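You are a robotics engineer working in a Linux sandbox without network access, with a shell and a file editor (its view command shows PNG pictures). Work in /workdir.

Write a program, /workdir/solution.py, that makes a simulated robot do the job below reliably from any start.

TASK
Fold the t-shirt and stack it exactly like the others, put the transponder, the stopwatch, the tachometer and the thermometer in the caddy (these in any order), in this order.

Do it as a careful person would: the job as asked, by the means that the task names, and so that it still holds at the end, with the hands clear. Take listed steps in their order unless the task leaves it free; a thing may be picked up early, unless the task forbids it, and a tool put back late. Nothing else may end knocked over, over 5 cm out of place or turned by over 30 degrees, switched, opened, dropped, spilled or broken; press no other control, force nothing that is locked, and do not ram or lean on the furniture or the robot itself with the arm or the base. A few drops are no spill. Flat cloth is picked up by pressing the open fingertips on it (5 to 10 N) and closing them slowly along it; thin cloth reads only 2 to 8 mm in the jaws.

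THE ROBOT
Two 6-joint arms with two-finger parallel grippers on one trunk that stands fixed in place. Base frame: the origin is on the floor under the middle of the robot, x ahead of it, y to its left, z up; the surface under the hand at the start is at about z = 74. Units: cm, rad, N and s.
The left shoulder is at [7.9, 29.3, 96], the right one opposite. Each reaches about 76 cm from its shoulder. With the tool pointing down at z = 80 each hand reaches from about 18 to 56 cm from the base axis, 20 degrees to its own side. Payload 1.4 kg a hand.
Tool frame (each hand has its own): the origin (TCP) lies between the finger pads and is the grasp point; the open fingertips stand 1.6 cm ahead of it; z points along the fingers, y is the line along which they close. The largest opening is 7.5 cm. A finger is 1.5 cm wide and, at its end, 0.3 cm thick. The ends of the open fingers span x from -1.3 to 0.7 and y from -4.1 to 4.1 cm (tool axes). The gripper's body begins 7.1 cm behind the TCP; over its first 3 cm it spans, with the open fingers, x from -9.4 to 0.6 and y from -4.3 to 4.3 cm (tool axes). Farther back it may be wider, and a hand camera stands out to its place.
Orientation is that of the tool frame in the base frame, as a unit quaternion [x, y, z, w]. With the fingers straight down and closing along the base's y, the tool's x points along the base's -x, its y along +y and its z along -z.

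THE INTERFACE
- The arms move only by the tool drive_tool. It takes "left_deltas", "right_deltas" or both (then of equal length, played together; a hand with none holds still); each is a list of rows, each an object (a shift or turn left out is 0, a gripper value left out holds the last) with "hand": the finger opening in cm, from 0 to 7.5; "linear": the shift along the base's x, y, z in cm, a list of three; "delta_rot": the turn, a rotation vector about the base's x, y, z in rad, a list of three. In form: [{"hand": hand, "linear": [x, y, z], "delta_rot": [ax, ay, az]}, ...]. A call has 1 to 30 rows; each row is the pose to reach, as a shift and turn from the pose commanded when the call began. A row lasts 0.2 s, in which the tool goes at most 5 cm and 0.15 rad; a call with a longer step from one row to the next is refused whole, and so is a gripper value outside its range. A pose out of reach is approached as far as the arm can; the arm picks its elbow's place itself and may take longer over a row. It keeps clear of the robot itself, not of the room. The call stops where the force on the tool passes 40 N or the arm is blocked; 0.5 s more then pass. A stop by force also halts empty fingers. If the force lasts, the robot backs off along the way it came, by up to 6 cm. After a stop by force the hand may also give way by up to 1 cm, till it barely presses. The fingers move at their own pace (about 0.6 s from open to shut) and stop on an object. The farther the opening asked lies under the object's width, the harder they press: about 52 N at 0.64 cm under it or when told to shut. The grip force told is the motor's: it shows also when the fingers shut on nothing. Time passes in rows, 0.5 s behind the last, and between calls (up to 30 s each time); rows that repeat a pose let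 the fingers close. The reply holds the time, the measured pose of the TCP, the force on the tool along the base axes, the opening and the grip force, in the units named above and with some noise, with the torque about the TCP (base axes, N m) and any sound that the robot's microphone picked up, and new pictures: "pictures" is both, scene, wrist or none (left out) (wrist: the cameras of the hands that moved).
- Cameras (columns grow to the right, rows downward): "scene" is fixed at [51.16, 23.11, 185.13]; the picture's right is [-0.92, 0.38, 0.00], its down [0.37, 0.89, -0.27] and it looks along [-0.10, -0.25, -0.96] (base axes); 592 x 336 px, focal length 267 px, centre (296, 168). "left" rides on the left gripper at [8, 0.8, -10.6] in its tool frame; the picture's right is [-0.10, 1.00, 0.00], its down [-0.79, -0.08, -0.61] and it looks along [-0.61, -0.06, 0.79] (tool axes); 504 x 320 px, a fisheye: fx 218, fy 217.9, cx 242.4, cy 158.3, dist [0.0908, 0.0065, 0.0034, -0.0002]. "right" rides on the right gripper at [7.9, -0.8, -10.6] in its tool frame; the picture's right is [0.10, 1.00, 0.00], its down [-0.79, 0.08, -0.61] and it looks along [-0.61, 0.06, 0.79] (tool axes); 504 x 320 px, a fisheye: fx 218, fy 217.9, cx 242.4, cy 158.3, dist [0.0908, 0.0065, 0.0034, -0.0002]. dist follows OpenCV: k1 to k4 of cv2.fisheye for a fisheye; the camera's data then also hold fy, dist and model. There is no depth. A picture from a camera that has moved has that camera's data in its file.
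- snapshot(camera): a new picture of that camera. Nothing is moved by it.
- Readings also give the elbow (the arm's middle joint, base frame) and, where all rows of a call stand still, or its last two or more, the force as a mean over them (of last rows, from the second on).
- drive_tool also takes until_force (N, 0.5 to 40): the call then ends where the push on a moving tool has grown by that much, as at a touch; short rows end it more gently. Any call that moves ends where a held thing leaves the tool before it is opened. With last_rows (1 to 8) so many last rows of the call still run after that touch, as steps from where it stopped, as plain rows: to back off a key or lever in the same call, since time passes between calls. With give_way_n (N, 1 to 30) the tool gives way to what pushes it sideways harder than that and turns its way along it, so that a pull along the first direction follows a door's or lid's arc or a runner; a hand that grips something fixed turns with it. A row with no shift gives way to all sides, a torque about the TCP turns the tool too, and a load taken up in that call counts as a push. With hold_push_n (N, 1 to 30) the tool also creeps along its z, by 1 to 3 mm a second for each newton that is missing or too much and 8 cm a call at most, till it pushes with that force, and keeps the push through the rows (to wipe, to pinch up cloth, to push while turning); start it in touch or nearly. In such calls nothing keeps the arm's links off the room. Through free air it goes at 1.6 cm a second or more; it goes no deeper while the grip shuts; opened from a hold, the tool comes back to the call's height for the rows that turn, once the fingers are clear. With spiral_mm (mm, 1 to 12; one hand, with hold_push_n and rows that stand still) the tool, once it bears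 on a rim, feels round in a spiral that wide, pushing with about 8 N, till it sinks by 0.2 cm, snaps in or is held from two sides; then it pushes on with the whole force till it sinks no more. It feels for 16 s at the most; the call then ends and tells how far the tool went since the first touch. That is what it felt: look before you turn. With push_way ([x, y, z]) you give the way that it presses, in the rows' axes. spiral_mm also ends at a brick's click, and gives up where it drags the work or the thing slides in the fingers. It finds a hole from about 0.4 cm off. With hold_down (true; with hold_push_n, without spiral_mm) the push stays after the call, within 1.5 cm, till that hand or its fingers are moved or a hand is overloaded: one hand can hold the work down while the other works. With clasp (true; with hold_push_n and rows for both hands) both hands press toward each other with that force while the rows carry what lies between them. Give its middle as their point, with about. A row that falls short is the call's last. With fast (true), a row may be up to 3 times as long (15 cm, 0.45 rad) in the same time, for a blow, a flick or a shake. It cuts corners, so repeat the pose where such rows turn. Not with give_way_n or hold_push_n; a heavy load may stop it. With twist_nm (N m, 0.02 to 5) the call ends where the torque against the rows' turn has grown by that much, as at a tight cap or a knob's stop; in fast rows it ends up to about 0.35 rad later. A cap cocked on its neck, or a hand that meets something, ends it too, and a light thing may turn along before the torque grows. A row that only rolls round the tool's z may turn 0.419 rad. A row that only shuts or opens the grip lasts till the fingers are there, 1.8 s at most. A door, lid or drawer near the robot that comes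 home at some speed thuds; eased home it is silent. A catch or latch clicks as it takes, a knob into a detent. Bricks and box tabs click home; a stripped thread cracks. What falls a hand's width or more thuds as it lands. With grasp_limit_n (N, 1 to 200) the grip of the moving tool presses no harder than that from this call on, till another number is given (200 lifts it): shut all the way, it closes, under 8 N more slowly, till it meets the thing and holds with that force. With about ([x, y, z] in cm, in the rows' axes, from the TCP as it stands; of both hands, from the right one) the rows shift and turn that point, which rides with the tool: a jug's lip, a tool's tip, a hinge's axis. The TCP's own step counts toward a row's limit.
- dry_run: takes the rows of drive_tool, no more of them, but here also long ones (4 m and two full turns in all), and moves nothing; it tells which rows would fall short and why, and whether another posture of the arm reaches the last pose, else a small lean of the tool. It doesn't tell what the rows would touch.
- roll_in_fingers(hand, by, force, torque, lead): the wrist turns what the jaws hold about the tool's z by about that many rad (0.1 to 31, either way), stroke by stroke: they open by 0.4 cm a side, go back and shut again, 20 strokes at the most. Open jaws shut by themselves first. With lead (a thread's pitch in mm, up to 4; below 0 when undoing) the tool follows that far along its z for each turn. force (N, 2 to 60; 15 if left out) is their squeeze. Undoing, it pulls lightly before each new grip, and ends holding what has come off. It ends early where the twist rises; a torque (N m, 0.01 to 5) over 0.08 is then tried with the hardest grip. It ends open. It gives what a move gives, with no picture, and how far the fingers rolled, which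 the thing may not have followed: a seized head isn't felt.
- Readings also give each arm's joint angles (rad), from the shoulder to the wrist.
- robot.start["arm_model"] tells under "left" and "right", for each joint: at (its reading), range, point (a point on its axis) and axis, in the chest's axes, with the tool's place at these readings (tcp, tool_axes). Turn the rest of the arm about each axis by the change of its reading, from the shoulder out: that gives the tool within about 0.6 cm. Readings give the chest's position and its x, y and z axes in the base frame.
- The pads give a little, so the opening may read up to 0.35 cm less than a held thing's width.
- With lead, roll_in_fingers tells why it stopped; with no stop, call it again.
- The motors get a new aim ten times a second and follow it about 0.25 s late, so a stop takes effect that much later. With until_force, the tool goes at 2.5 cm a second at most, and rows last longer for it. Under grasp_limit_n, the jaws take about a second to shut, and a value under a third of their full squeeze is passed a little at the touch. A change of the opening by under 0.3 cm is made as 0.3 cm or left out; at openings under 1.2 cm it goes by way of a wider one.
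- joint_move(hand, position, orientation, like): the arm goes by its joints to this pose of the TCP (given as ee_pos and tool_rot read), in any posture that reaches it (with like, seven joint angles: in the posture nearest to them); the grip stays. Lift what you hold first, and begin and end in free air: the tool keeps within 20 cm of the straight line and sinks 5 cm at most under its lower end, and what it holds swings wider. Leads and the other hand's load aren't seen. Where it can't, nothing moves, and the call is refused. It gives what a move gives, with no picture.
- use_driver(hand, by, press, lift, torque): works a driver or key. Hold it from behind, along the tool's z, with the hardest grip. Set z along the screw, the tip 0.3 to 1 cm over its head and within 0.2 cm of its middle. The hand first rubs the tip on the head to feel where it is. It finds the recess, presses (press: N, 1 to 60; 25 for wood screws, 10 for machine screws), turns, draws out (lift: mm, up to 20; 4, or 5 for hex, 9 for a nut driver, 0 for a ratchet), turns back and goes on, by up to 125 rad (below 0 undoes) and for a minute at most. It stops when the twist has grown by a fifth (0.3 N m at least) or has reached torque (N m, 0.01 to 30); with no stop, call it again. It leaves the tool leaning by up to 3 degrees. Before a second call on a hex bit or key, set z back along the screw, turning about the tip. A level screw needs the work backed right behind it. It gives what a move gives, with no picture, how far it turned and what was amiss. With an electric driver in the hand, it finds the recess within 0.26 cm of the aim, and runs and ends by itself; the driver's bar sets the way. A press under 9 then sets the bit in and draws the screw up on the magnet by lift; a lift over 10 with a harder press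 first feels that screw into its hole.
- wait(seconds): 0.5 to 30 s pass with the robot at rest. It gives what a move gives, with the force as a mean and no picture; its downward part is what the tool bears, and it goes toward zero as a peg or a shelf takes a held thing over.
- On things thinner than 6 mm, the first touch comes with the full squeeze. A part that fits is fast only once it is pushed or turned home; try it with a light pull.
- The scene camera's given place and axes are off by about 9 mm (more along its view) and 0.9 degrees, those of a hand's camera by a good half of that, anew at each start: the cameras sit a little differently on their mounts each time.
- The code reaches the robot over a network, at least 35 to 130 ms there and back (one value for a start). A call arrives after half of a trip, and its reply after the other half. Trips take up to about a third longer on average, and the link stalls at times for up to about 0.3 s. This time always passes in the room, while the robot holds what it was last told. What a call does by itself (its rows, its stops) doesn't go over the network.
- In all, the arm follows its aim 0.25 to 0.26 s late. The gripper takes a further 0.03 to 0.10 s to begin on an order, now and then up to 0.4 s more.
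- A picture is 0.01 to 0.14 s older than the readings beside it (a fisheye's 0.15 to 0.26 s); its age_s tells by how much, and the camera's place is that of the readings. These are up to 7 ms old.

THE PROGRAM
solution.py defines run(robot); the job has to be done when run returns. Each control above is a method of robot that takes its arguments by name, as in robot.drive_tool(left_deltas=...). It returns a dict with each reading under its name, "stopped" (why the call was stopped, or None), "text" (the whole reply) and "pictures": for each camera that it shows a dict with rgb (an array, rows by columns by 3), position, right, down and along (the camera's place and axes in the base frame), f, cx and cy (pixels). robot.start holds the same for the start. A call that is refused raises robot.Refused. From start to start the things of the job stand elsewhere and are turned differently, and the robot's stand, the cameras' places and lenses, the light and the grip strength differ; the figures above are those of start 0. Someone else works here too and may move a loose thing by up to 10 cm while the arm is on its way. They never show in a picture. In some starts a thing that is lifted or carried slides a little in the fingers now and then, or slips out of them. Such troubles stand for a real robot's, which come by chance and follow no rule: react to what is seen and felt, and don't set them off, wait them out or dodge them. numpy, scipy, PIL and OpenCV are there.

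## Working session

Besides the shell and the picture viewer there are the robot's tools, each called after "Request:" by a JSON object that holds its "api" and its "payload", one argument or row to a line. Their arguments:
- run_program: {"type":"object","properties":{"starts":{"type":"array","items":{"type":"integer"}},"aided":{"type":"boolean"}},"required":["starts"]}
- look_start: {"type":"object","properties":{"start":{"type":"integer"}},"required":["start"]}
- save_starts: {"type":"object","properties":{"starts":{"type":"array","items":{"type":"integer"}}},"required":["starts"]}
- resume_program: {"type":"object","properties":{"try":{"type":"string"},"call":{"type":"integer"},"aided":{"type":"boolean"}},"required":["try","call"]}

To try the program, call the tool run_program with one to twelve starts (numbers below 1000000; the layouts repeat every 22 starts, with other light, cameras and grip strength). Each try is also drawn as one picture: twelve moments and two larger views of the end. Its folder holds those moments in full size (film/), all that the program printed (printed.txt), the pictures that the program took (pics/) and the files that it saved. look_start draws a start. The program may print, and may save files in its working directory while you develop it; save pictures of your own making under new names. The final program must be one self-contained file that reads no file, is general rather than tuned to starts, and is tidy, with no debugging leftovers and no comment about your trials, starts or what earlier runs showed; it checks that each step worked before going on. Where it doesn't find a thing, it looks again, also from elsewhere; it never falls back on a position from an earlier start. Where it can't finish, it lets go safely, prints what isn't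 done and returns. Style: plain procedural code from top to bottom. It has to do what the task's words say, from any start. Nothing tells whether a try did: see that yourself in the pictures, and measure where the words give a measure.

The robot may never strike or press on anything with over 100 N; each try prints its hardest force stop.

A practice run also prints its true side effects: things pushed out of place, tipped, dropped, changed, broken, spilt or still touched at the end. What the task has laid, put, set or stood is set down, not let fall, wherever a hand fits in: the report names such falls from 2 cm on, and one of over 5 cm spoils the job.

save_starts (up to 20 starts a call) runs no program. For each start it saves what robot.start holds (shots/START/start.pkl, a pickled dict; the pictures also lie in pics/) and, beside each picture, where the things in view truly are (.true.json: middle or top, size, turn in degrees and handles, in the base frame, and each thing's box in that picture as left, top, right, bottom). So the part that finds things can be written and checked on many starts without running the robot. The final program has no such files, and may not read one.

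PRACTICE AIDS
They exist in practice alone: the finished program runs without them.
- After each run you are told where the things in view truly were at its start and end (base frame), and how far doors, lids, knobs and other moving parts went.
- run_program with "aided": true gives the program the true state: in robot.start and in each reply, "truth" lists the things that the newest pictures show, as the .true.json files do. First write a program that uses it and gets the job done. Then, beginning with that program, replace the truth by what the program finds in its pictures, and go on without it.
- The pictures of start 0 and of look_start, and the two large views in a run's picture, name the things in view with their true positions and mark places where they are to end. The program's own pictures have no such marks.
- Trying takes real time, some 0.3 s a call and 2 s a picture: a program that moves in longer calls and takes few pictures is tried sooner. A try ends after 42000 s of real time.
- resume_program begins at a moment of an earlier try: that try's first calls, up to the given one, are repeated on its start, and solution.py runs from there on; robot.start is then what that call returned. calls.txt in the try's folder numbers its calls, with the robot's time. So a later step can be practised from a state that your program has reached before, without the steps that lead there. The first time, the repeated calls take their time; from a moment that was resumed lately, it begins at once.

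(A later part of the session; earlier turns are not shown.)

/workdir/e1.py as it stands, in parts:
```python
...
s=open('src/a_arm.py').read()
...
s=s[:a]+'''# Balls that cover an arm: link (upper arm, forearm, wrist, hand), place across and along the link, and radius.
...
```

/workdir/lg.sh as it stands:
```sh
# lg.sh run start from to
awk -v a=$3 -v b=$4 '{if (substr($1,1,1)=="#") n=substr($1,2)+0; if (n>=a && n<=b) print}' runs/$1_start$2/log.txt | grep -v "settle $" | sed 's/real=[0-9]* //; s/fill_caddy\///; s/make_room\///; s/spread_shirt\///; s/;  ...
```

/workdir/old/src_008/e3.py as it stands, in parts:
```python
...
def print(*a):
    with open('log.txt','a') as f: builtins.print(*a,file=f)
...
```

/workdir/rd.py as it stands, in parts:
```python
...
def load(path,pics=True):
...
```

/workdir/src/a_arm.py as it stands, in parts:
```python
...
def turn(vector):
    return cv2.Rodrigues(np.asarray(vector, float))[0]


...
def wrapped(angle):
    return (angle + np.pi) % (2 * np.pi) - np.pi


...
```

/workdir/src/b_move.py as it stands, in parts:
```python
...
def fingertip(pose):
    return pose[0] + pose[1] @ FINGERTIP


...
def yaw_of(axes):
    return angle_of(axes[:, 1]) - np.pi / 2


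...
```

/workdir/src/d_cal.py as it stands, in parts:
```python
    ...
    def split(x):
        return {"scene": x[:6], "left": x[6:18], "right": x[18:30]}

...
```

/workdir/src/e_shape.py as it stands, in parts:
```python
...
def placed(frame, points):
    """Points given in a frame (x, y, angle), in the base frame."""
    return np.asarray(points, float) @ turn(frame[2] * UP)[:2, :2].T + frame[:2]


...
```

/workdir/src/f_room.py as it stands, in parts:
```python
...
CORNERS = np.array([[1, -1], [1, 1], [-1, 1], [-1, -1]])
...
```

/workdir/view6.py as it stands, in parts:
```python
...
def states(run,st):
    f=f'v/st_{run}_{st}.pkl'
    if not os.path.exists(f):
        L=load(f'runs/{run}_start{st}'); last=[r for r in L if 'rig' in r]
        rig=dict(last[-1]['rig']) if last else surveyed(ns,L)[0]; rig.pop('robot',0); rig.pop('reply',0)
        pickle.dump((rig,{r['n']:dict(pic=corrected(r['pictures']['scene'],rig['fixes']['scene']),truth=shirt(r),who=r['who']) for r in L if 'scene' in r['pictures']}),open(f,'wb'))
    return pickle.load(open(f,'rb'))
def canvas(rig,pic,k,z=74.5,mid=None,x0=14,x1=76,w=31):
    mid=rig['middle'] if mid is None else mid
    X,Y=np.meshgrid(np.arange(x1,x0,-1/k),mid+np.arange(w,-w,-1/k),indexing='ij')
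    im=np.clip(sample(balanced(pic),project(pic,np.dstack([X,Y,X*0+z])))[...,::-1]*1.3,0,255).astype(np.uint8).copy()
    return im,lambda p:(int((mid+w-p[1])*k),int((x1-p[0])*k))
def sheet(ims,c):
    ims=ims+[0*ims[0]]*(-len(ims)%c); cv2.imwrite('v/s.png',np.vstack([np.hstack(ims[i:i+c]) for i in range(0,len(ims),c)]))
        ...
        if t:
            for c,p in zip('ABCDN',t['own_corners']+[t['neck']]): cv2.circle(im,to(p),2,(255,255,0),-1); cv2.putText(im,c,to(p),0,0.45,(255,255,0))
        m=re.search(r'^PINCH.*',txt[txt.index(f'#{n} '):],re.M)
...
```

View /workdir/v/s.png

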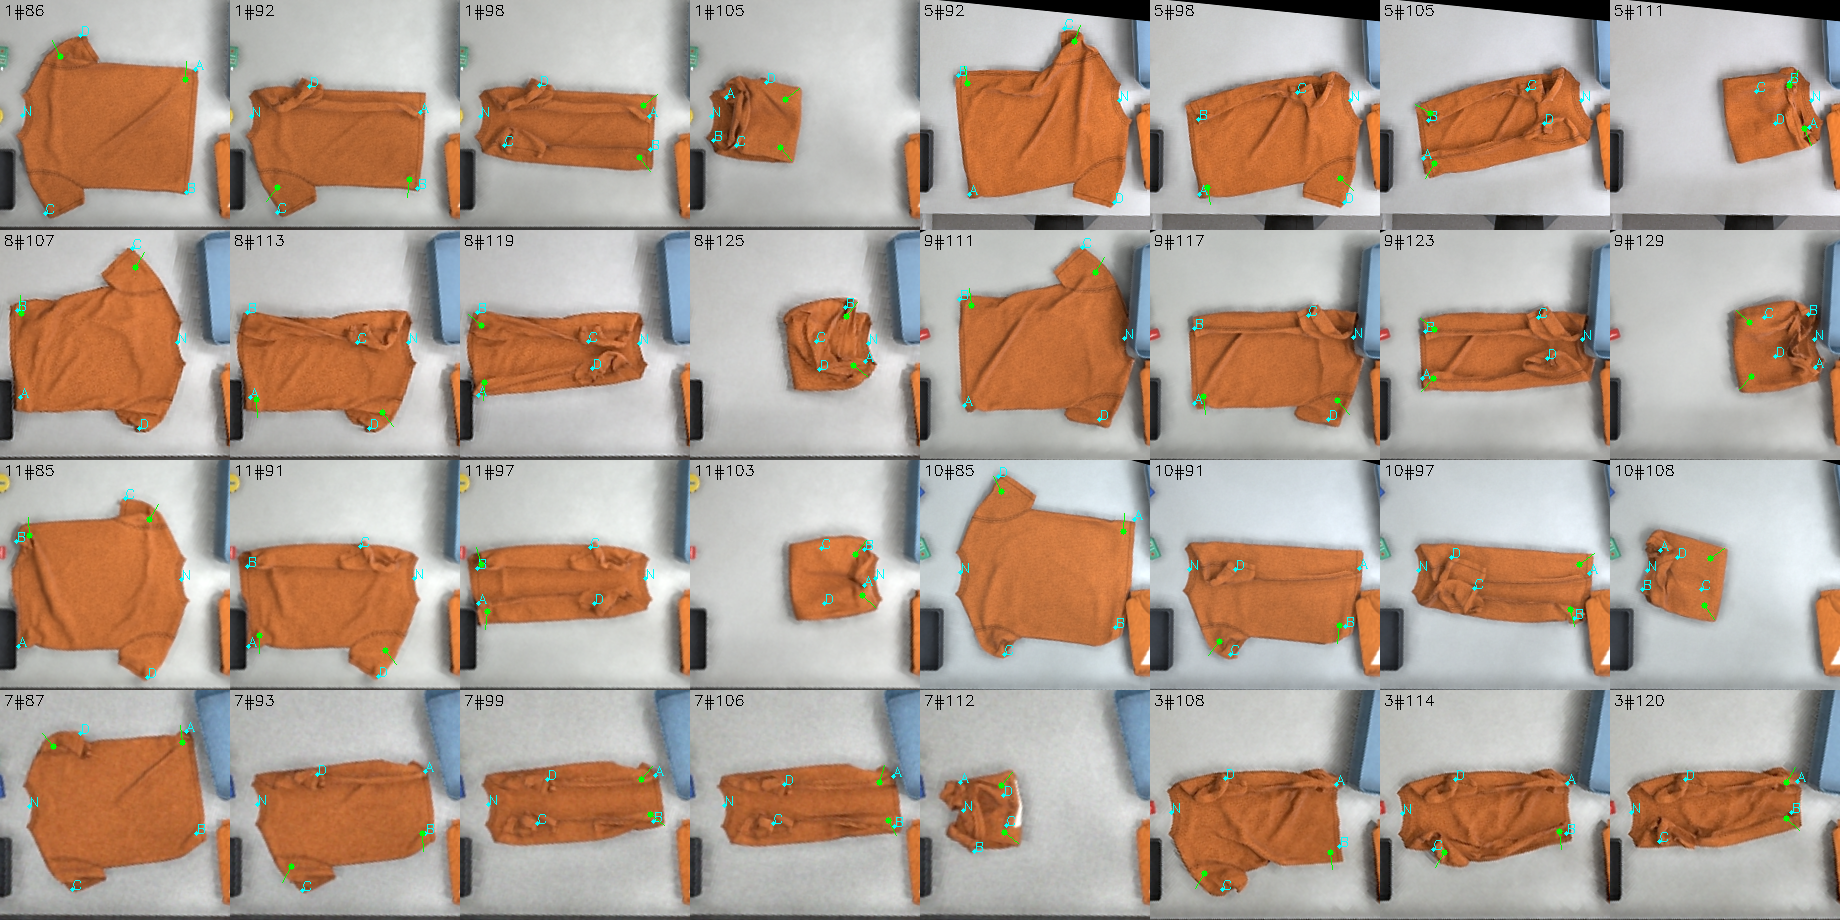

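```bash
cd /workdir && cat > view7.py <<'E'
# view7.py run starts: peeks and final views of the stacking
from view6 import *
run=sys.argv[1]; rows=[]
for st in sys.argv[2:]:
    rig,S=states(run,int(st)); L=load(f'runs/{run}_start{st}'); ims=[]
    for r in L:
        if ('peek' in r['who'] or 'final' in r['who']) and r['pictures']:
            c,p=list(r['pictures'].items())[0]
            if c=='scene':
                if 'peek' in r['who']: continue
                P=np.array(rig['boxes']['pile']); im,to=canvas(rig,S[r['n']]['pic'],5.5,80.5,P[1],P[0]-20,P[0]+20,20)
                cv2.polylines(im,[np.array([to(q) for q in placed(P,CORNERS*[12.2,10.75])])],True,(0,255,0))
                t=S[r['n']]['truth']
                if t:
                    for c,q in zip('ABCDN',t['own_corners']+[t['neck']]): cv2.putText(im,c,to(q),0,0.45,(255,255,0))
                im=cv2.resize(im,(220,220))
            else: im=cv2.resize(p['rgb'][:,:,::-1],(346,220))
            cv2.putText(im,f"{st}#{r['n']}{c[0]}",(3,15),0,0.5,(0,255,255)); ims.append(im)
    rows.append(np.hstack(ims))
W=max(r.shape[1] for r in rows); cv2.imwrite('v/s.png',np.vstack([np.pad(r,((0,0),(0,W-r.shape[1]),(0,0))) for r in rows]))
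E
python view7.py 017 1 9 10 7 11 8 5; for s in 1 9 10 11; do echo == $s; sed -n '/^STACK/,/^END/p' runs/017_start$s/log.txt | grep -v "peek $\|settle" | sed 's/real=[0-9]* //; s/  */ /g; s/\[ /[/g; s/array//g' | cut -c1-210; done
```

```text
== 1
STACK length 24.0 width [-10.6 10.9] cost 1.11
PINCH {'left': (([49. , 2.3]), 2.26, [-0.12, -0.13, -0.98], -2.28), 'right': (([36.2, 3.7]), 0.69, [0.18, 0.13, -0.98], -1.19)}
#106 t=271.9 stack_packet/pinch L[52.1 0.2 76.7] F[-4 3 10] g7.48/0 R[32.2 1.8 76.8] F[0 1 9] g7.48/0 
#107 t=274.2 stack_packet/pinch L[50. 2.4 76.5] F[5 -3 8] g0.56/12 R[34.8 3. 76.6] F[-4 -4 14] g0.68/8 
#108 t=281.9 stack_packet/glide L[41. -25.8 103. ] F[-2 2 -1] g0.56/9 R[40.1 -41.3 104.2] F[2 1 0] g0.4/60 
#109 t=283.8 stack_packet/glide L[44.1 -31.5 101.3] F[-6 8 -2] g0.56/10 R[44.5 -47. 102.8] F[-4 1 -3] g0.4/60 
PEEK A[44.6 -33.8 80.8] B[42.6 -50.6 81. ] C[42.3 -50.5 86.9] D[46.3 -32.4 85.1] N[43.8 -43.4 78.3] top 102.6 open 0.1
#113 t=288.8 stack_packet/glide L[21.6 -32. 82. ] F[-3 7 0] g0.52/9 R[21.1 -48. 82.2] F[-2 1 1] g0.4/60 
LANDED {'left': ([0.3, -0.2, 0.4]), 'right': ([0.5, -0.2, 0.1])} {'left': ([6.9, -8. ]), 'right': ([-7.9, -8.5])}
PEEK A[40.2 -31.9 78.5] B[37.9 -50.9 77.2] C[32.9 -50.9 79.2] D[36.5 -31.5 79.4] N[42.2 -43.9 75.7] top 83.3 open 0.29
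#117 t=291.7 stack_packet/let_go L[22.1 -29.1 93.2] F[2 -5 0] g3.52/0 R[21.8 -50.5 92.8] F[-1 0 -2] g3.52/0 
#118 t=294.8 overview/withdraw L[20.9 13.9 102.8] F[2 -2 3] g0.0/42 R[20.9 -14.1 103. ] F[-1 -3 -2] g0.0/46 
#119 t=None final_look 
END {'name': 'orange club t-shirt', 'centre': [30.5, -41.2, 79.5], 'corners': [[39.3, -27.9, 78.2], [21.2, -30.7, 80.7], [19.5, -49.7, 79.3], [38.2, -53.4, 77.0]], 'top_z': 82.5, 'own_corners': [[40.3, -31.9, 7
== 9
STACK length 23.5 width [-11.1 12.2] cost 1.18
PINCH {'left': (([36.4, -1.9]), -0.72, [0.24, -0.15, -0.96], -2.56), 'right': (([51. , -1.3]), -2.29, [0.09, -0.08, -0.99], -3.64)}
#130 t=320.4 stack_packet/pinch L[33.5 1.2 77.4] F[-1 2 3] g7.5/0 R[52.4 1.9 77.2] F[5 4 4] g7.48/0 
#131 t=321.5 stack_packet/pinch L[33.6 1.2 77.2] F[0 1 5] g7.48/0 R[52.3 1.8 76.8] F[-5 -5 10] g7.46/0 
#132 t=323.9 stack_packet/pinch L[35.2 -1.3 76.9] F[-3 4 11] g0.62/11 R[51.2 -0.5 76.6] F[2 3 10] g0.8/46 
#133 t=330.2 stack_packet/glide L[44.5 -25.4 102.3] F[-2 4 -1] g0.56/8 R[45.3 -41. 101.8] F[-7 0 -4] g0.74/43 
PEEK A[39.1 -28.6 81.9] B[46.2 -46.2 83.9] C[43.6 -42.9 92.3] D[44. -32.4 87. ] N[46.5 -35.3 78.6] top 103.6 open 0.11
#137 t=335.6 stack_packet/glide L[23.1 -25. 82.6] F[3 -6 1] g0.56/7 R[22.6 -40.3 82. ] F[0 0 1] g0.72/42 
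LANDED {'left': ([0.6, -0.6, 1.1]), 'right': ([0.3, -0.1, -0. ])} {'left': ([8.3, -8.5]), 'right': ([-7.4, -7.7])}
PEEK A[34.7 -26.8 78.4] B[34.9 -48.4 74.3] C[33.3 -43.1 78.4] D[34.4 -31.5 79.5] N[43.1 -34.6 77.8] top 83.7 open 0.29
#141 t=343.2 stack_packet/let_go L[21.6 -22.1 94.7] F[-4 6 -2] g3.44/0 R[21.1 -43.2 93.2] F[1 0 -1] g3.52/0 
#142 t=347.7 overview/withdraw L[20.9 13.8 103.2] F[1 -2 2] g0.0/40 R[20.8 -14.3 102.9] F[0 -2 -2] g0.0/37 
#143 t=None final_look 
END {'name': 'orange club t-shirt', 'centre': [29.6, -33.9, 79.5], 'corners': [[42.3, -41.6, 77.8], [42.5, -23.1, 79.6], [19.1, -23.2, 80.4], [20.9, -45.1, 79.9]], 'top_z': 83.6, 'own_corners': [[34.8, -26.8, 7
== 10
STACK length 21.5 width [-11.6 9.6] cost 0.69
PINCH {'left': (([49.3, 18.1]), 2.22, [-0.3, -0.08, -0.95], -2.25), 'right': (([36.7, 19.9]), 0.64, [0.1, 0.22, -0.97], -1.01)}
#109 t=295.4 stack_packet/pinch L[52.7 15.6 76.4] F[-5 1 5] g7.44/0 R[32.9 17.8 76.8] F[-2 -3 7] g7.49/0 
#110 t=298.2 stack_packet/pinch L[50.4 17.5 76.2] F[3 -2 8] g0.49/37 R[35.4 19.3 76.6] F[-3 -4 10] g0.42/57 
#111 t=305.4 stack_packet/glide L[42.1 -3.8 101.9] F[1 -1 1] g0.47/36 R[40.1 -18.2 101.7] F[5 2 1] g0.35/57 
#112 t=307.4 stack_packet/glide L[44.1 -14. 101. ] F[-1 0 0] g0.47/36 R[44.3 -28.3 100.7] F[-4 0 -3] g0.34/57 
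PEEK A[45. -8.9 76.5] B[39. -25.3 78.3] C[42.9 -22.9 92.3] D[42.7 -12. 87.9] N[46.8 -17.8 78.9] top 100.9 open 0.13
#116 t=311.7 stack_packet/glide L[22.8 -15.7 82.8] F[-2 5 1] g0.47/35 R[22.6 -29.8 81.8] F[-1 0 0] g0.33/57 
LANDED {'left': ([0.4, -0.8, 0.6]), 'right': ([0. , 0.2, 0. ])} {'left': ([6.1, -7.6]), 'right': ([-8. , -7.6])}
PEEK A[41.9 -6.4 75.2] B[39.1 -25.2 78.3] C[28.5 -23.3 78.6] D[32.5 -10.9 79. ] N[41.5 -17.3 79.3] top 83.1 open 0.27
#120 t=314.0 stack_packet/let_go L[21.5 -12.6 94.2] F[-2 2 -2] g3.47/0 R[21.3 -32.5 93.1] F[0 1 -2] g3.54/0 
#121 t=316.4 overview/withdraw L[20.7 13.6 103.1] F[-1 1 -2] g0.0/44 R[20.5 -13.8 102.9] F[-2 -1 -2] g0.0/40 
#122 t=None final_look 
END {'name': 'orange club t-shirt', 'centre': [30.9, -19.3, 79.4], 'corners': [[39.3, -30.4, 80.0], [40.6, -4.7, 74.8], [21.5, -11.6, 80.3], [22.2, -30.0, 79.7]], 'top_z': 83.0, 'own_corners': [[42.0, -6.2, 75.
== 11
STACK length 23.6 width [-10.7 10.5] cost 0.44
PINCH {'left': (([39.3, -18. ]), -5.41, [0.52, -0.27, -0.81], -0.71), 'right': (([50.5, -16.1]), -3.84, [0.01, 0.29, -0.96], 0.55)}
#104 t=218.6 stack_packet/pinch L[35.6 -20.4 76.9] F[-2 2 10] g7.47/0 R[52.4 -19.5 76.4] F[-4 0 5] g7.47/0 
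#105 t=220.6 stack_packet/pinch L[37.5 -19.2 76.6] F[-2 -1 10] g0.39/59 R[51.5 -17.4 75.9] F[3 -1 9] g0.36/59 
#106 t=227.9 stack_packet/glide L[19.9 -31.2 101.8] F[0 -5 1] g0.36/59 R[19.3 -45.4 102.2] F[2 -2 1] g0.33/59 
PEEK A[21. -35.4 97.3] B[19.3 -46.5 99.8] C[17.9 -41.2 79.5] D[24.7 -32.4 89.1] N[21.2 -37.8 94.5] top 102.9 open 0.14
#110 t=232.1 stack_packet/glide L[37.9 -33.3 82.1] F[4 -7 0] g0.33/59 R[37.4 -46.9 81.8] F[-4 2 0] g0.33/59 
LANDED {'left': ([-0.3, -0.5, 1. ]), 'right': ([0. , -0.1, 0. ])} {'left': ([6.6, 8.7]), 'right': ([-6.5, 7.8])}
PEEK A[36.2 -37.7 78.9] B[35.8 -47.5 79.9] C[18.6 -40.5 79.5] D[27.3 -31.6 80.4] N[31.9 -38.5 80.4] top 85.3 open 0.24
#114 t=238.9 stack_packet/let_go L[40.8 -30.5 93. ] F[6 -7 0] g3.54/0 R[39.9 -49.9 92.8] F[2 -1 0] g3.54/0 
#115 t=242.7 overview/withdraw L[21.1 13.6 103. ] F[0 1 -1] g0.0/40 R[21. -14.1 103. ] F[-2 -3 -4] g0.0/41 
#116 t=None final_look 
END {'name': 'orange club t-shirt', 'centre': [28.3, -38.0, 80.4], 'corners': [[41.5, -35.6, 78.6], [26.4, -27.3, 79.3], [16.3, -40.0, 78.8], [31.1, -52.9, 80.4]], 'top_z': 85.6, 'own_corners': [[35.6, -37.9, 7
```

View /workdir/v/s.png

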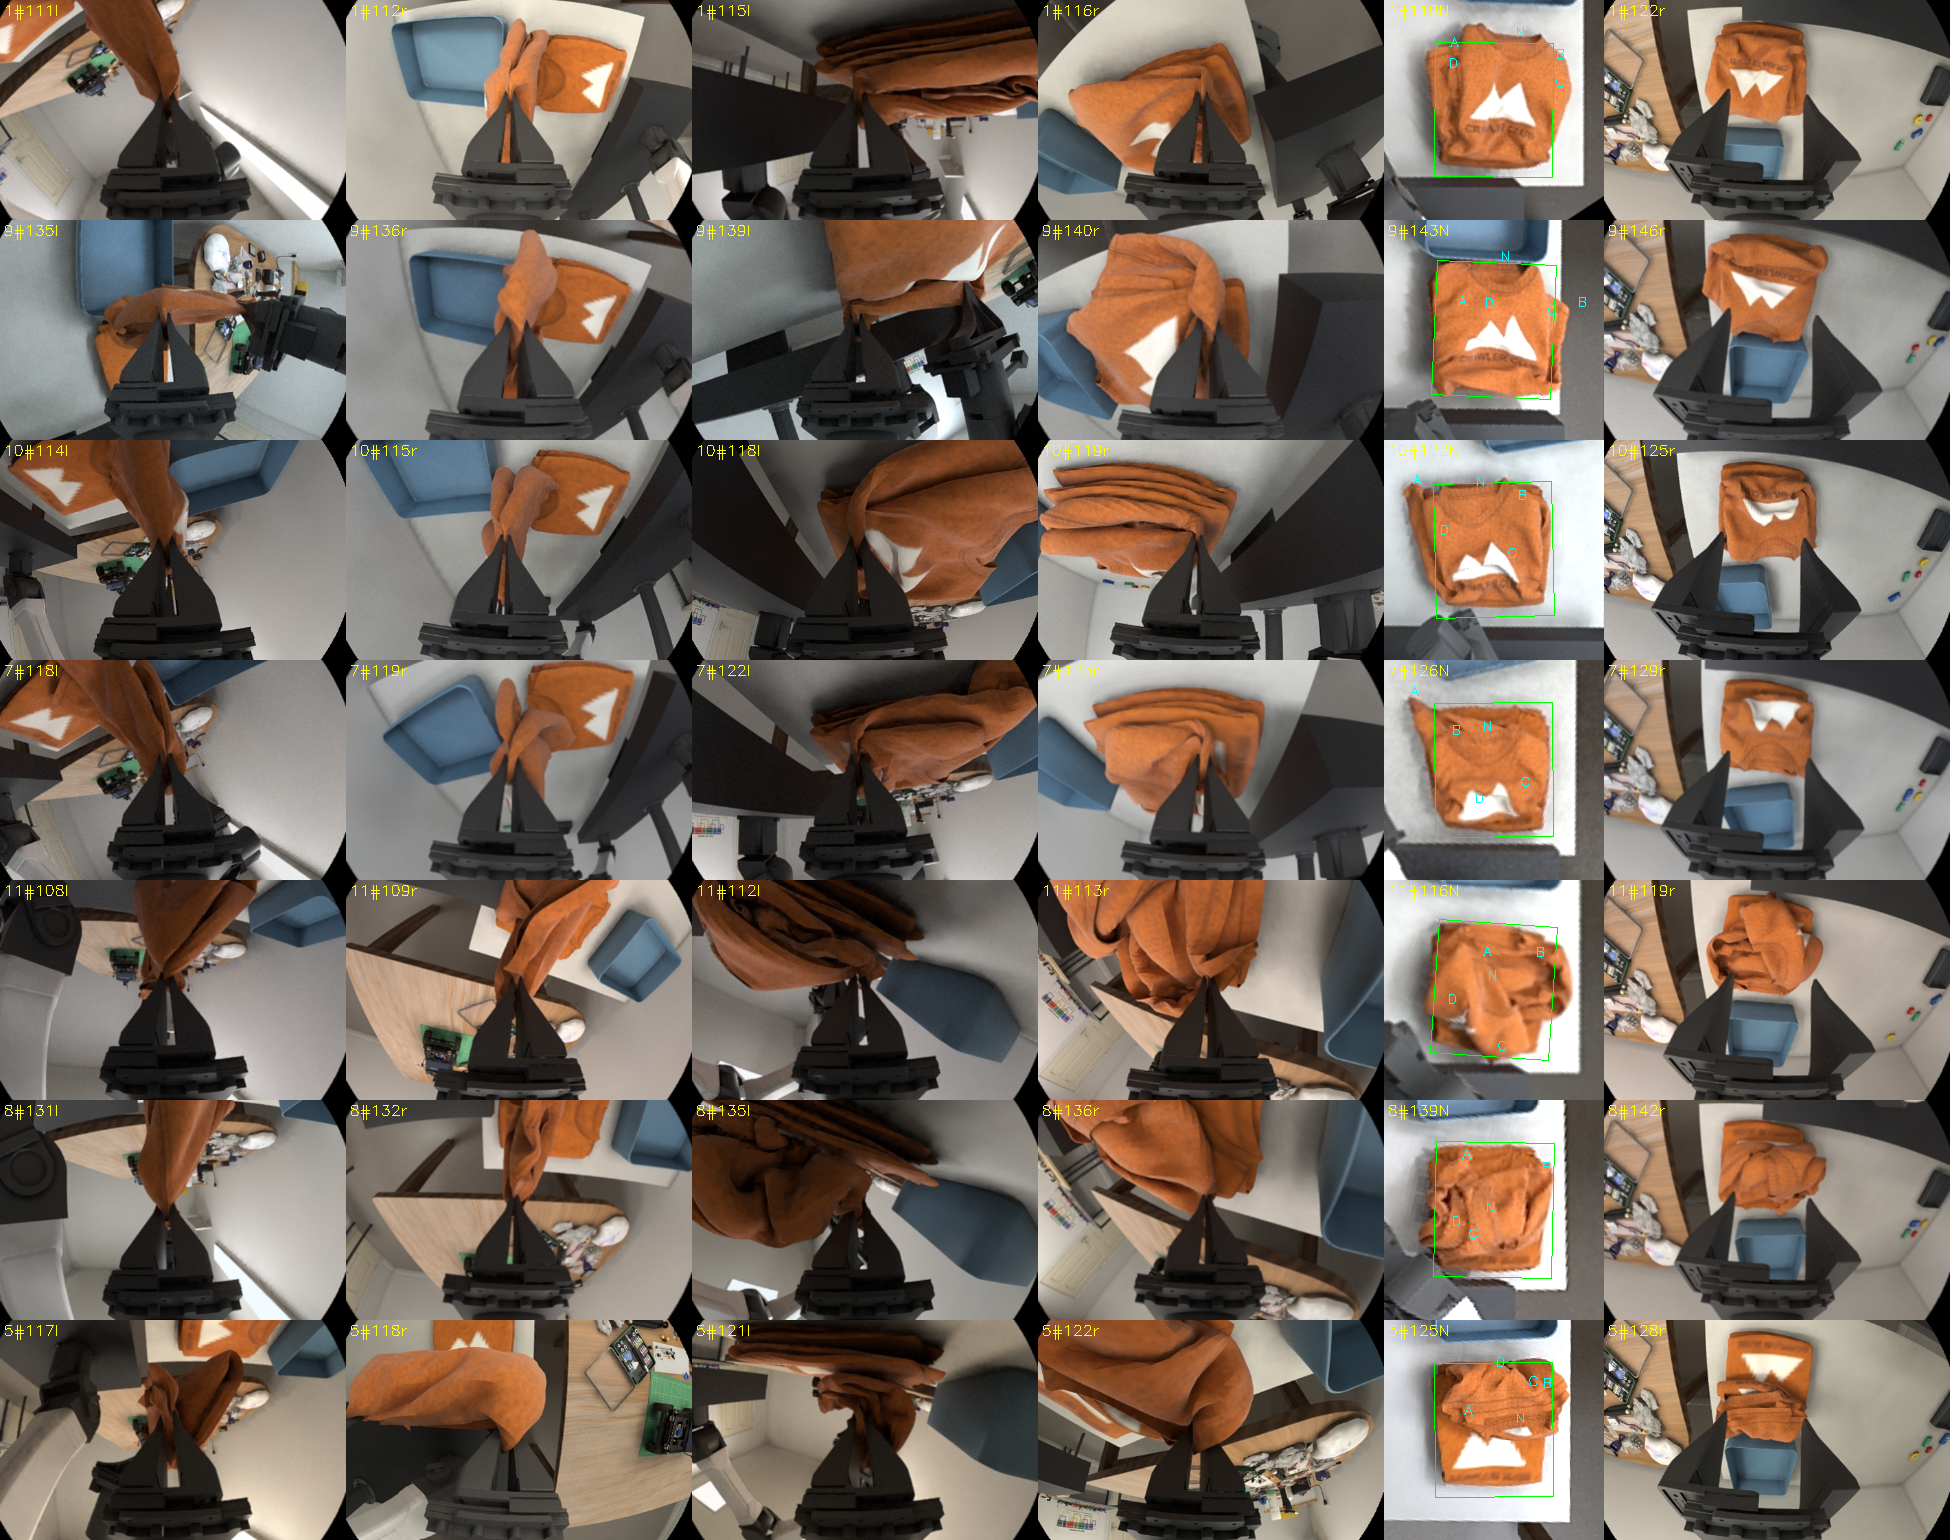

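```bash
cd /workdir && python view6.py 017 10 3.1 1:65,72,79,86 2:54,61,68,81,88,95 3:74,81,88,95,102 4:79,86,94,101,108 5:64,71,78,85,92 9:52,59,66,73 11:78 8:71,78,86,93,100,107 10:64,71,78,85 0:82,89 6:76,84,98,105 7:73,80,87 11:85; which gcc cc g++ clang; python -c "import numba" ; python -c "import mujoco"
```

```text
which: no gcc in (/usr/local/sbin:/usr/local/bin:/usr/sbin:/usr/bin:/sbin:/bin)
which: no cc in (/usr/local/sbin:/usr/local/bin:/usr/sbin:/usr/bin:/sbin:/bin)
which: no g++ in (/usr/local/sbin:/usr/local/bin:/usr/sbin:/usr/bin:/sbin:/bin)
which: no clang in (/usr/local/sbin:/usr/local/bin:/usr/sbin:/usr/bin:/sbin:/bin)
Traceback (most recent call last):
  File "<string>", line 1, in <module>
    import numba
ModuleNotFoundError: No module named 'numba'
```

View /workdir/v/s.png

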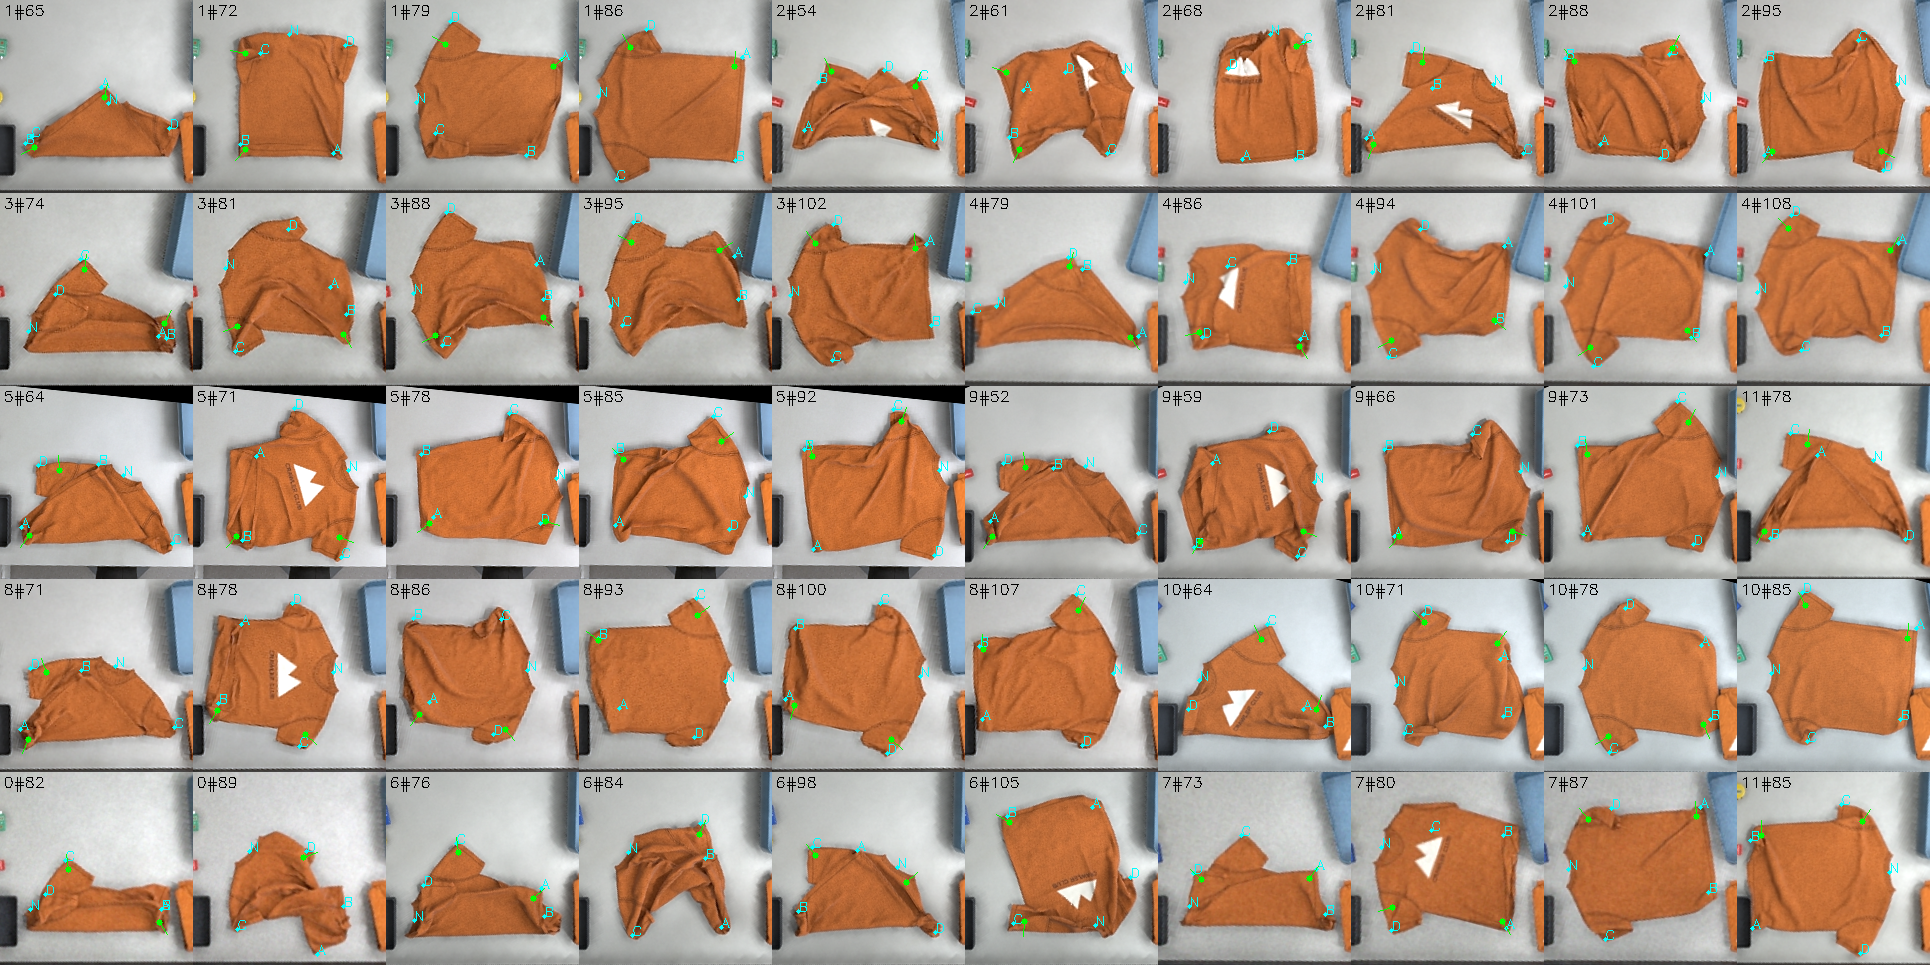

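```bash
cd /workdir && python -c "import mujoco; print(mujoco.__version__)"; python -m pip list 2>/dev/null | tr -s ' ' | tr '\n' ';'; nproc; free -g | head -2
```

```text
3.10.0
2
               total        used        free      shared  buff/cache   available
Mem:               3           0           3           0           0           3
```

```bash
cd /workdir && grep -h PLACES runs/017_start{1,3,4,5,7,8,9,10,11}/log.txt; sh lg.sh 017 9 66 76 200; python - <<'E'
import sys; sys.path.insert(0,'/workdir')
from view6 import *
L=load('runs/017_start9')
for n in (69,70,71):
    r=L[n]; p=L[n-1]; print(n,r['who'])
    for a,b in list(zip(r['args']['left_deltas'],r['args']['right_deltas']))[::3]:
        o=[]
        for s,d in (('left',a),('right',b)):
            R=turn(d['delta_rot'])@Rotation.from_quat(p[s+'_tool_rot']).as_matrix(); o+=[fingertip((np.add(p[s+'_ee_pos'],d['linear']),R)),R[:,2].round(1).tolist(),round(wrapped(yaw_of(R)),1)]
        print('  ',*o)
E
```

```text
PLACES [([42.34, -24.67, -0.06], 2.3), ([42.34, 22.04, 3.2], 2.8)]
PLACES [([48.81, -15.17, 0.12], 16.0), ([35.94, 30.04, 3.38], 8.8)]
PLACES [([44.5, -23.69, 0.0], 4.7), ([42.34, 21.57, 3.2], 5.6)]
PLACES [([46.66, -18.82, 0.06], 6.1), ([40.19, 27.02, 3.26], 4.3)]
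PLACES [([48.81, -17.41, 0.12], 8.8), ([38.05, 27.34, 3.32], 4.3)]
PLACES [([42.34, -23.56, -0.06], 2.3), ([42.34, 22.4, 3.2], 2.5)]
PLACES [([44.5, -20.27, 0.0], 4.1), ([40.19, 25.61, 3.26], 2.9)]
PLACES [([44.5, -20.27, 0.0], 4.1), ([40.19, 25.61, 3.26], 2.9)]
PLACES [([44.5, -20.27, 0.0], 4.1), ([40.19, 25.61, 3.26], 2.9)]
PLACES [([44.5, -20.27, 0.0], 4.1), ([40.19, 25.61, 3.26], 2.9)]
PLACES [([42.34, -9.76, -0.06], 39.2), ([35.94, 37.08, 3.38], 26.2)]
PLACES [([42.34, -23.56, -0.06], 2.2), ([42.34, 23.15, 3.2], 2.4)]
#66 t=None look_at_shirt 
LOOK A[27.4 22.3 74.2] B[55.4 25.6 75. ] C[60.2 -2.7 74.8] D[25.8 -14. 75.1] N[48.4 -18.2 74.2] top 77.5 open 0.82
MATCH [37.82, 25.9, 3.38] agree 0.55 area 1469.25 white 0.0 False
FLAT missing [23.1875, 125.5625] outside 0.0 awkward 6.6
CLEAN 1 [0.82, 0.67] 0
CLEAN 1 [0.82, 0.67] 0
CLEAN -1 [0.72, 0.56] 2
CLEAN -1 [0.72, 0.56] 2
SIDE option 1.41 twist -0.06 travel 3.26 plan 0.07
PINCH {'left': (array([27.4, 20.8]), -0.76, [0.02, -0.07, -1.0], 0.84), 'right': (array([29.1, -15.8]), 1.26, [0.02, 0.05, -1.0], -0.31)}
#67 t=144.0 lay_by_side/relay/pinch L[25.4 23.6 75.5] F[-1 -1 4] g5.22/0 R[28.7 -18.5 75.9] F[-1 -2 3] g5.22/0 
#68 t=146.3 lay_by_side/relay/pinch L[26.8 21.9 75.6] F[-2 2 7] g0.22/52 R[28.7 -16.8 75.7] F[-1 -2 7] g0.32/5 
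#69 t=153.7 lay_by_side/relay/glide L[48.1 24.3 95.2] F[2 -1 0] g0.2/52 R[51.8 -11.3 99. ] F[5 3 1] g0.22/52 
#70 t=157.1 lay_by_side/relay/glide L[27. 22.1 77.7] F[-2 1 1] g0.2/52 R[26.8 -14.3 77.7] F[-3 0 1] g0.22/52 
#71 t=159.5 lay_by_side/relay/let_go L[21.5 21.6 87.4] F[-1 2 -2] g3.5/0 R[21.7 -15. 87.4] F[0 -1 -1] g3.52/0 
#72 t=161.7 look_at_shirt/withdraw L[21.9 45.7 100.9] F[1 -1 0] g3.5/0 R[22. -35. 100.9] F[-3 1 -4] g3.52/0 
#73 t=None look_at_shirt 
LOOK A[28. 23.7 74.2] B[56.8 25.5 74.7] C[71. -6.8 75. ] D[24.9 -12. 74.3] N[46.7 -19.5 74.2] top 76.9 open 0.87
MATCH [42.09, 25.38, 3.24] agree 0.69 area 1565.5625 white 0.0 False
FLAT missing [0.0625, 34.125] outside 0.0 awkward 4.4
FOLD {'left': array([-3. , -0.3]), 'right': array([-15.5, -1.5])} cost 0.48
PINCH {'left': (array([54. , 22.5]), -3.05, [-0.05, 0.01, -1.0], -1.44), 'right': (array([64.3, -10.1]), -3.65, [0.44, 0.33, -0.84], 0.67)}
#74 t=167.3 fold_sides/fold_side/fold_over/pinch L[57. 22.1 76.1] F[7 -2 6] g5.2/0 R[65.4 -13.2 77.6] F[3 1 12] g5.22/0 
#75 t=169.5 fold_sides/fold_side/fold_over/pinch L[55.2 22. 76. ] F[3 -1 7] g0.24/39 R[64.6 -12.6 77.5] F[4 -2 12] g0.0/40 
#76 t=173.0 fold_sides/fold_side/fold_over/pinch R[64.4 -12.1 77.7] F[2 0 2] g5.22/0 !! ['stopped in row 11 (right hand): the arm was blocked (hand on something outside)
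69 spread_shirt/lay_by_side/relay/glide
   [27.1 21.6 76.3] [0.0, 0.0, -1.0] 0.8 [ 28.9 -16.4  76.8] [0.0, 0.0, -1.0] -0.3
   [30.3 21.4 83.9] [0.0, 0.0, -1.0] 0.8 [ 31.9 -15.4  85.4] [0.0, -0.0, -1.0] -0.4
   [37.4 22.3 92.7] [0.0, 0.0, -1.0] 1.0 [ 38.8 -14.   95.5] [0.1, 0.0, -1.0] -0.6
   [ 45.3  23.2 101. ] [0.2, 0.0, -1.0] 1.0 [ 46.4 -12.4 105. ] [0.3, 0.1, -0.9] -0.6
   [ 53.6  24.2 109.3] [0.5, 0.0, -0.8] 1.0 [ 54.3 -10.8 114.3] [0.7, 0.3, -0.7] -0.5
   [ 61.2  25.2 115.3] [0.8, 0.1, -0.7] 1.0 [ 61.6  -9.4 121.1] [0.9, 0.3, -0.4] -0.4
   [ 67.6  26.1 116.6] [0.8, 0.2, -0.5] 1.2 [ 67.6  -8.3 122.6] [1.0, 0.1, -0.2] -0.7
   [ 66.9  26.1 112.7] [0.8, 0.2, -0.6] 1.4 [ 69.1  -8.3 118.7] [0.9, 0.1, -0.3] -1.2
   [ 62.6  25.6 106.1] [0.6, 0.2, -0.8] 1.5 [ 68.2  -8.9 112.1] [0.8, 0.1, -0.5] -1.4
   [54.  24.7 99. ] [0.4, 0.2, -0.9] 1.6 [ 58.4 -10.1 103.7] [0.6, 0.1, -0.8] -1.4
70 spread_shirt/lay_by_side/relay/glide
   [45.7 24.  91.4] [0.3, 0.1, -1.0] 1.6 [ 49.1 -11.4  94.8] [0.3, 0.0, -0.9] -1.4
   [40.1 23.5 86.6] [0.3, 0.1, -1.0] 1.4 [ 42.3 -12.3  88.9] [0.2, 0.0, -1.0] -1.2
   [35.9 23.1 83. ] [0.3, 0.1, -0.9] 1.1 [ 37.  -12.9  84.2] [0.3, 0.0, -1.0] -0.8
   [31.8 22.8 79.4] [0.4, 0.1, -0.9] 0.7 [ 31.7 -13.6  79.4] [0.3, 0.0, -0.9] -0.4
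   [26.8 22.3 75.9] [0.1, 0.0, -1.0] 1.0 [ 26.7 -14.2  76. ] [-0.1, 0.2, -1.0] -0.4
71 spread_shirt/lay_by_side/relay/let_go
   [27.1 22.  76.1] [0.2, 0.0, -1.0] 0.9 [ 26.6 -14.   76.1] [-0.1, 0.2, -1.0] -0.4
   [23.8 21.5 77.5] [-0.0, -0.1, -1.0] 0.9 [ 23.1 -14.4  77.5] [-0.2, 0.2, -1.0] -0.4
   [22.3 21.2 86.3] [0.2, 0.0, -1.0] 0.9 [ 21.7 -14.7  86.1] [-0.1, 0.1, -1.0] -0.4
```

```bash
cd /workdir && cat > view8.py <<'E'
# view8.py run cols scale start:n,n  close plan views (x 28..60)
from view6 import *
run=sys.argv[1]; ims=[]
for a in sys.argv[4:]:
    st,b=a.split(':'); rig,S=states(run,int(st))
    for n in map(int,b.split(',')):
        t=S[n]['truth']; im,to=canvas(rig,S[n]['pic'],float(sys.argv[3]),75.5,None,27,61,29)
        if t:
            for c,p in zip('ABCDN',t['own_corners']+[t['neck']]): cv2.circle(im,to(p),2,(255,255,0),-1); cv2.putText(im,f'{c}{p[2]-74:.1f}',to(p),0,0.45,(255,255,0))
        cv2.putText(im,f"{st}#{n} top {t and t['top_z']}",(3,15),0,0.5,(0,0,0)); ims.append(im)
sheet(ims,int(sys.argv[2]))
E
python view8.py 017 4 8 1:98,105 10:97,108 8:119,125 11:97,103 9:123,129 5:105,111; ls runs/017_start1/film | head -20
```

```text
00_0s.png
01_34s.png
02_63s.png
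03_83s.png
04_114s.png
05_145s.png
06_211s.png
07_282s.png
08_330s.png
09_369s.png
10_410s.png
11_438s.png
```

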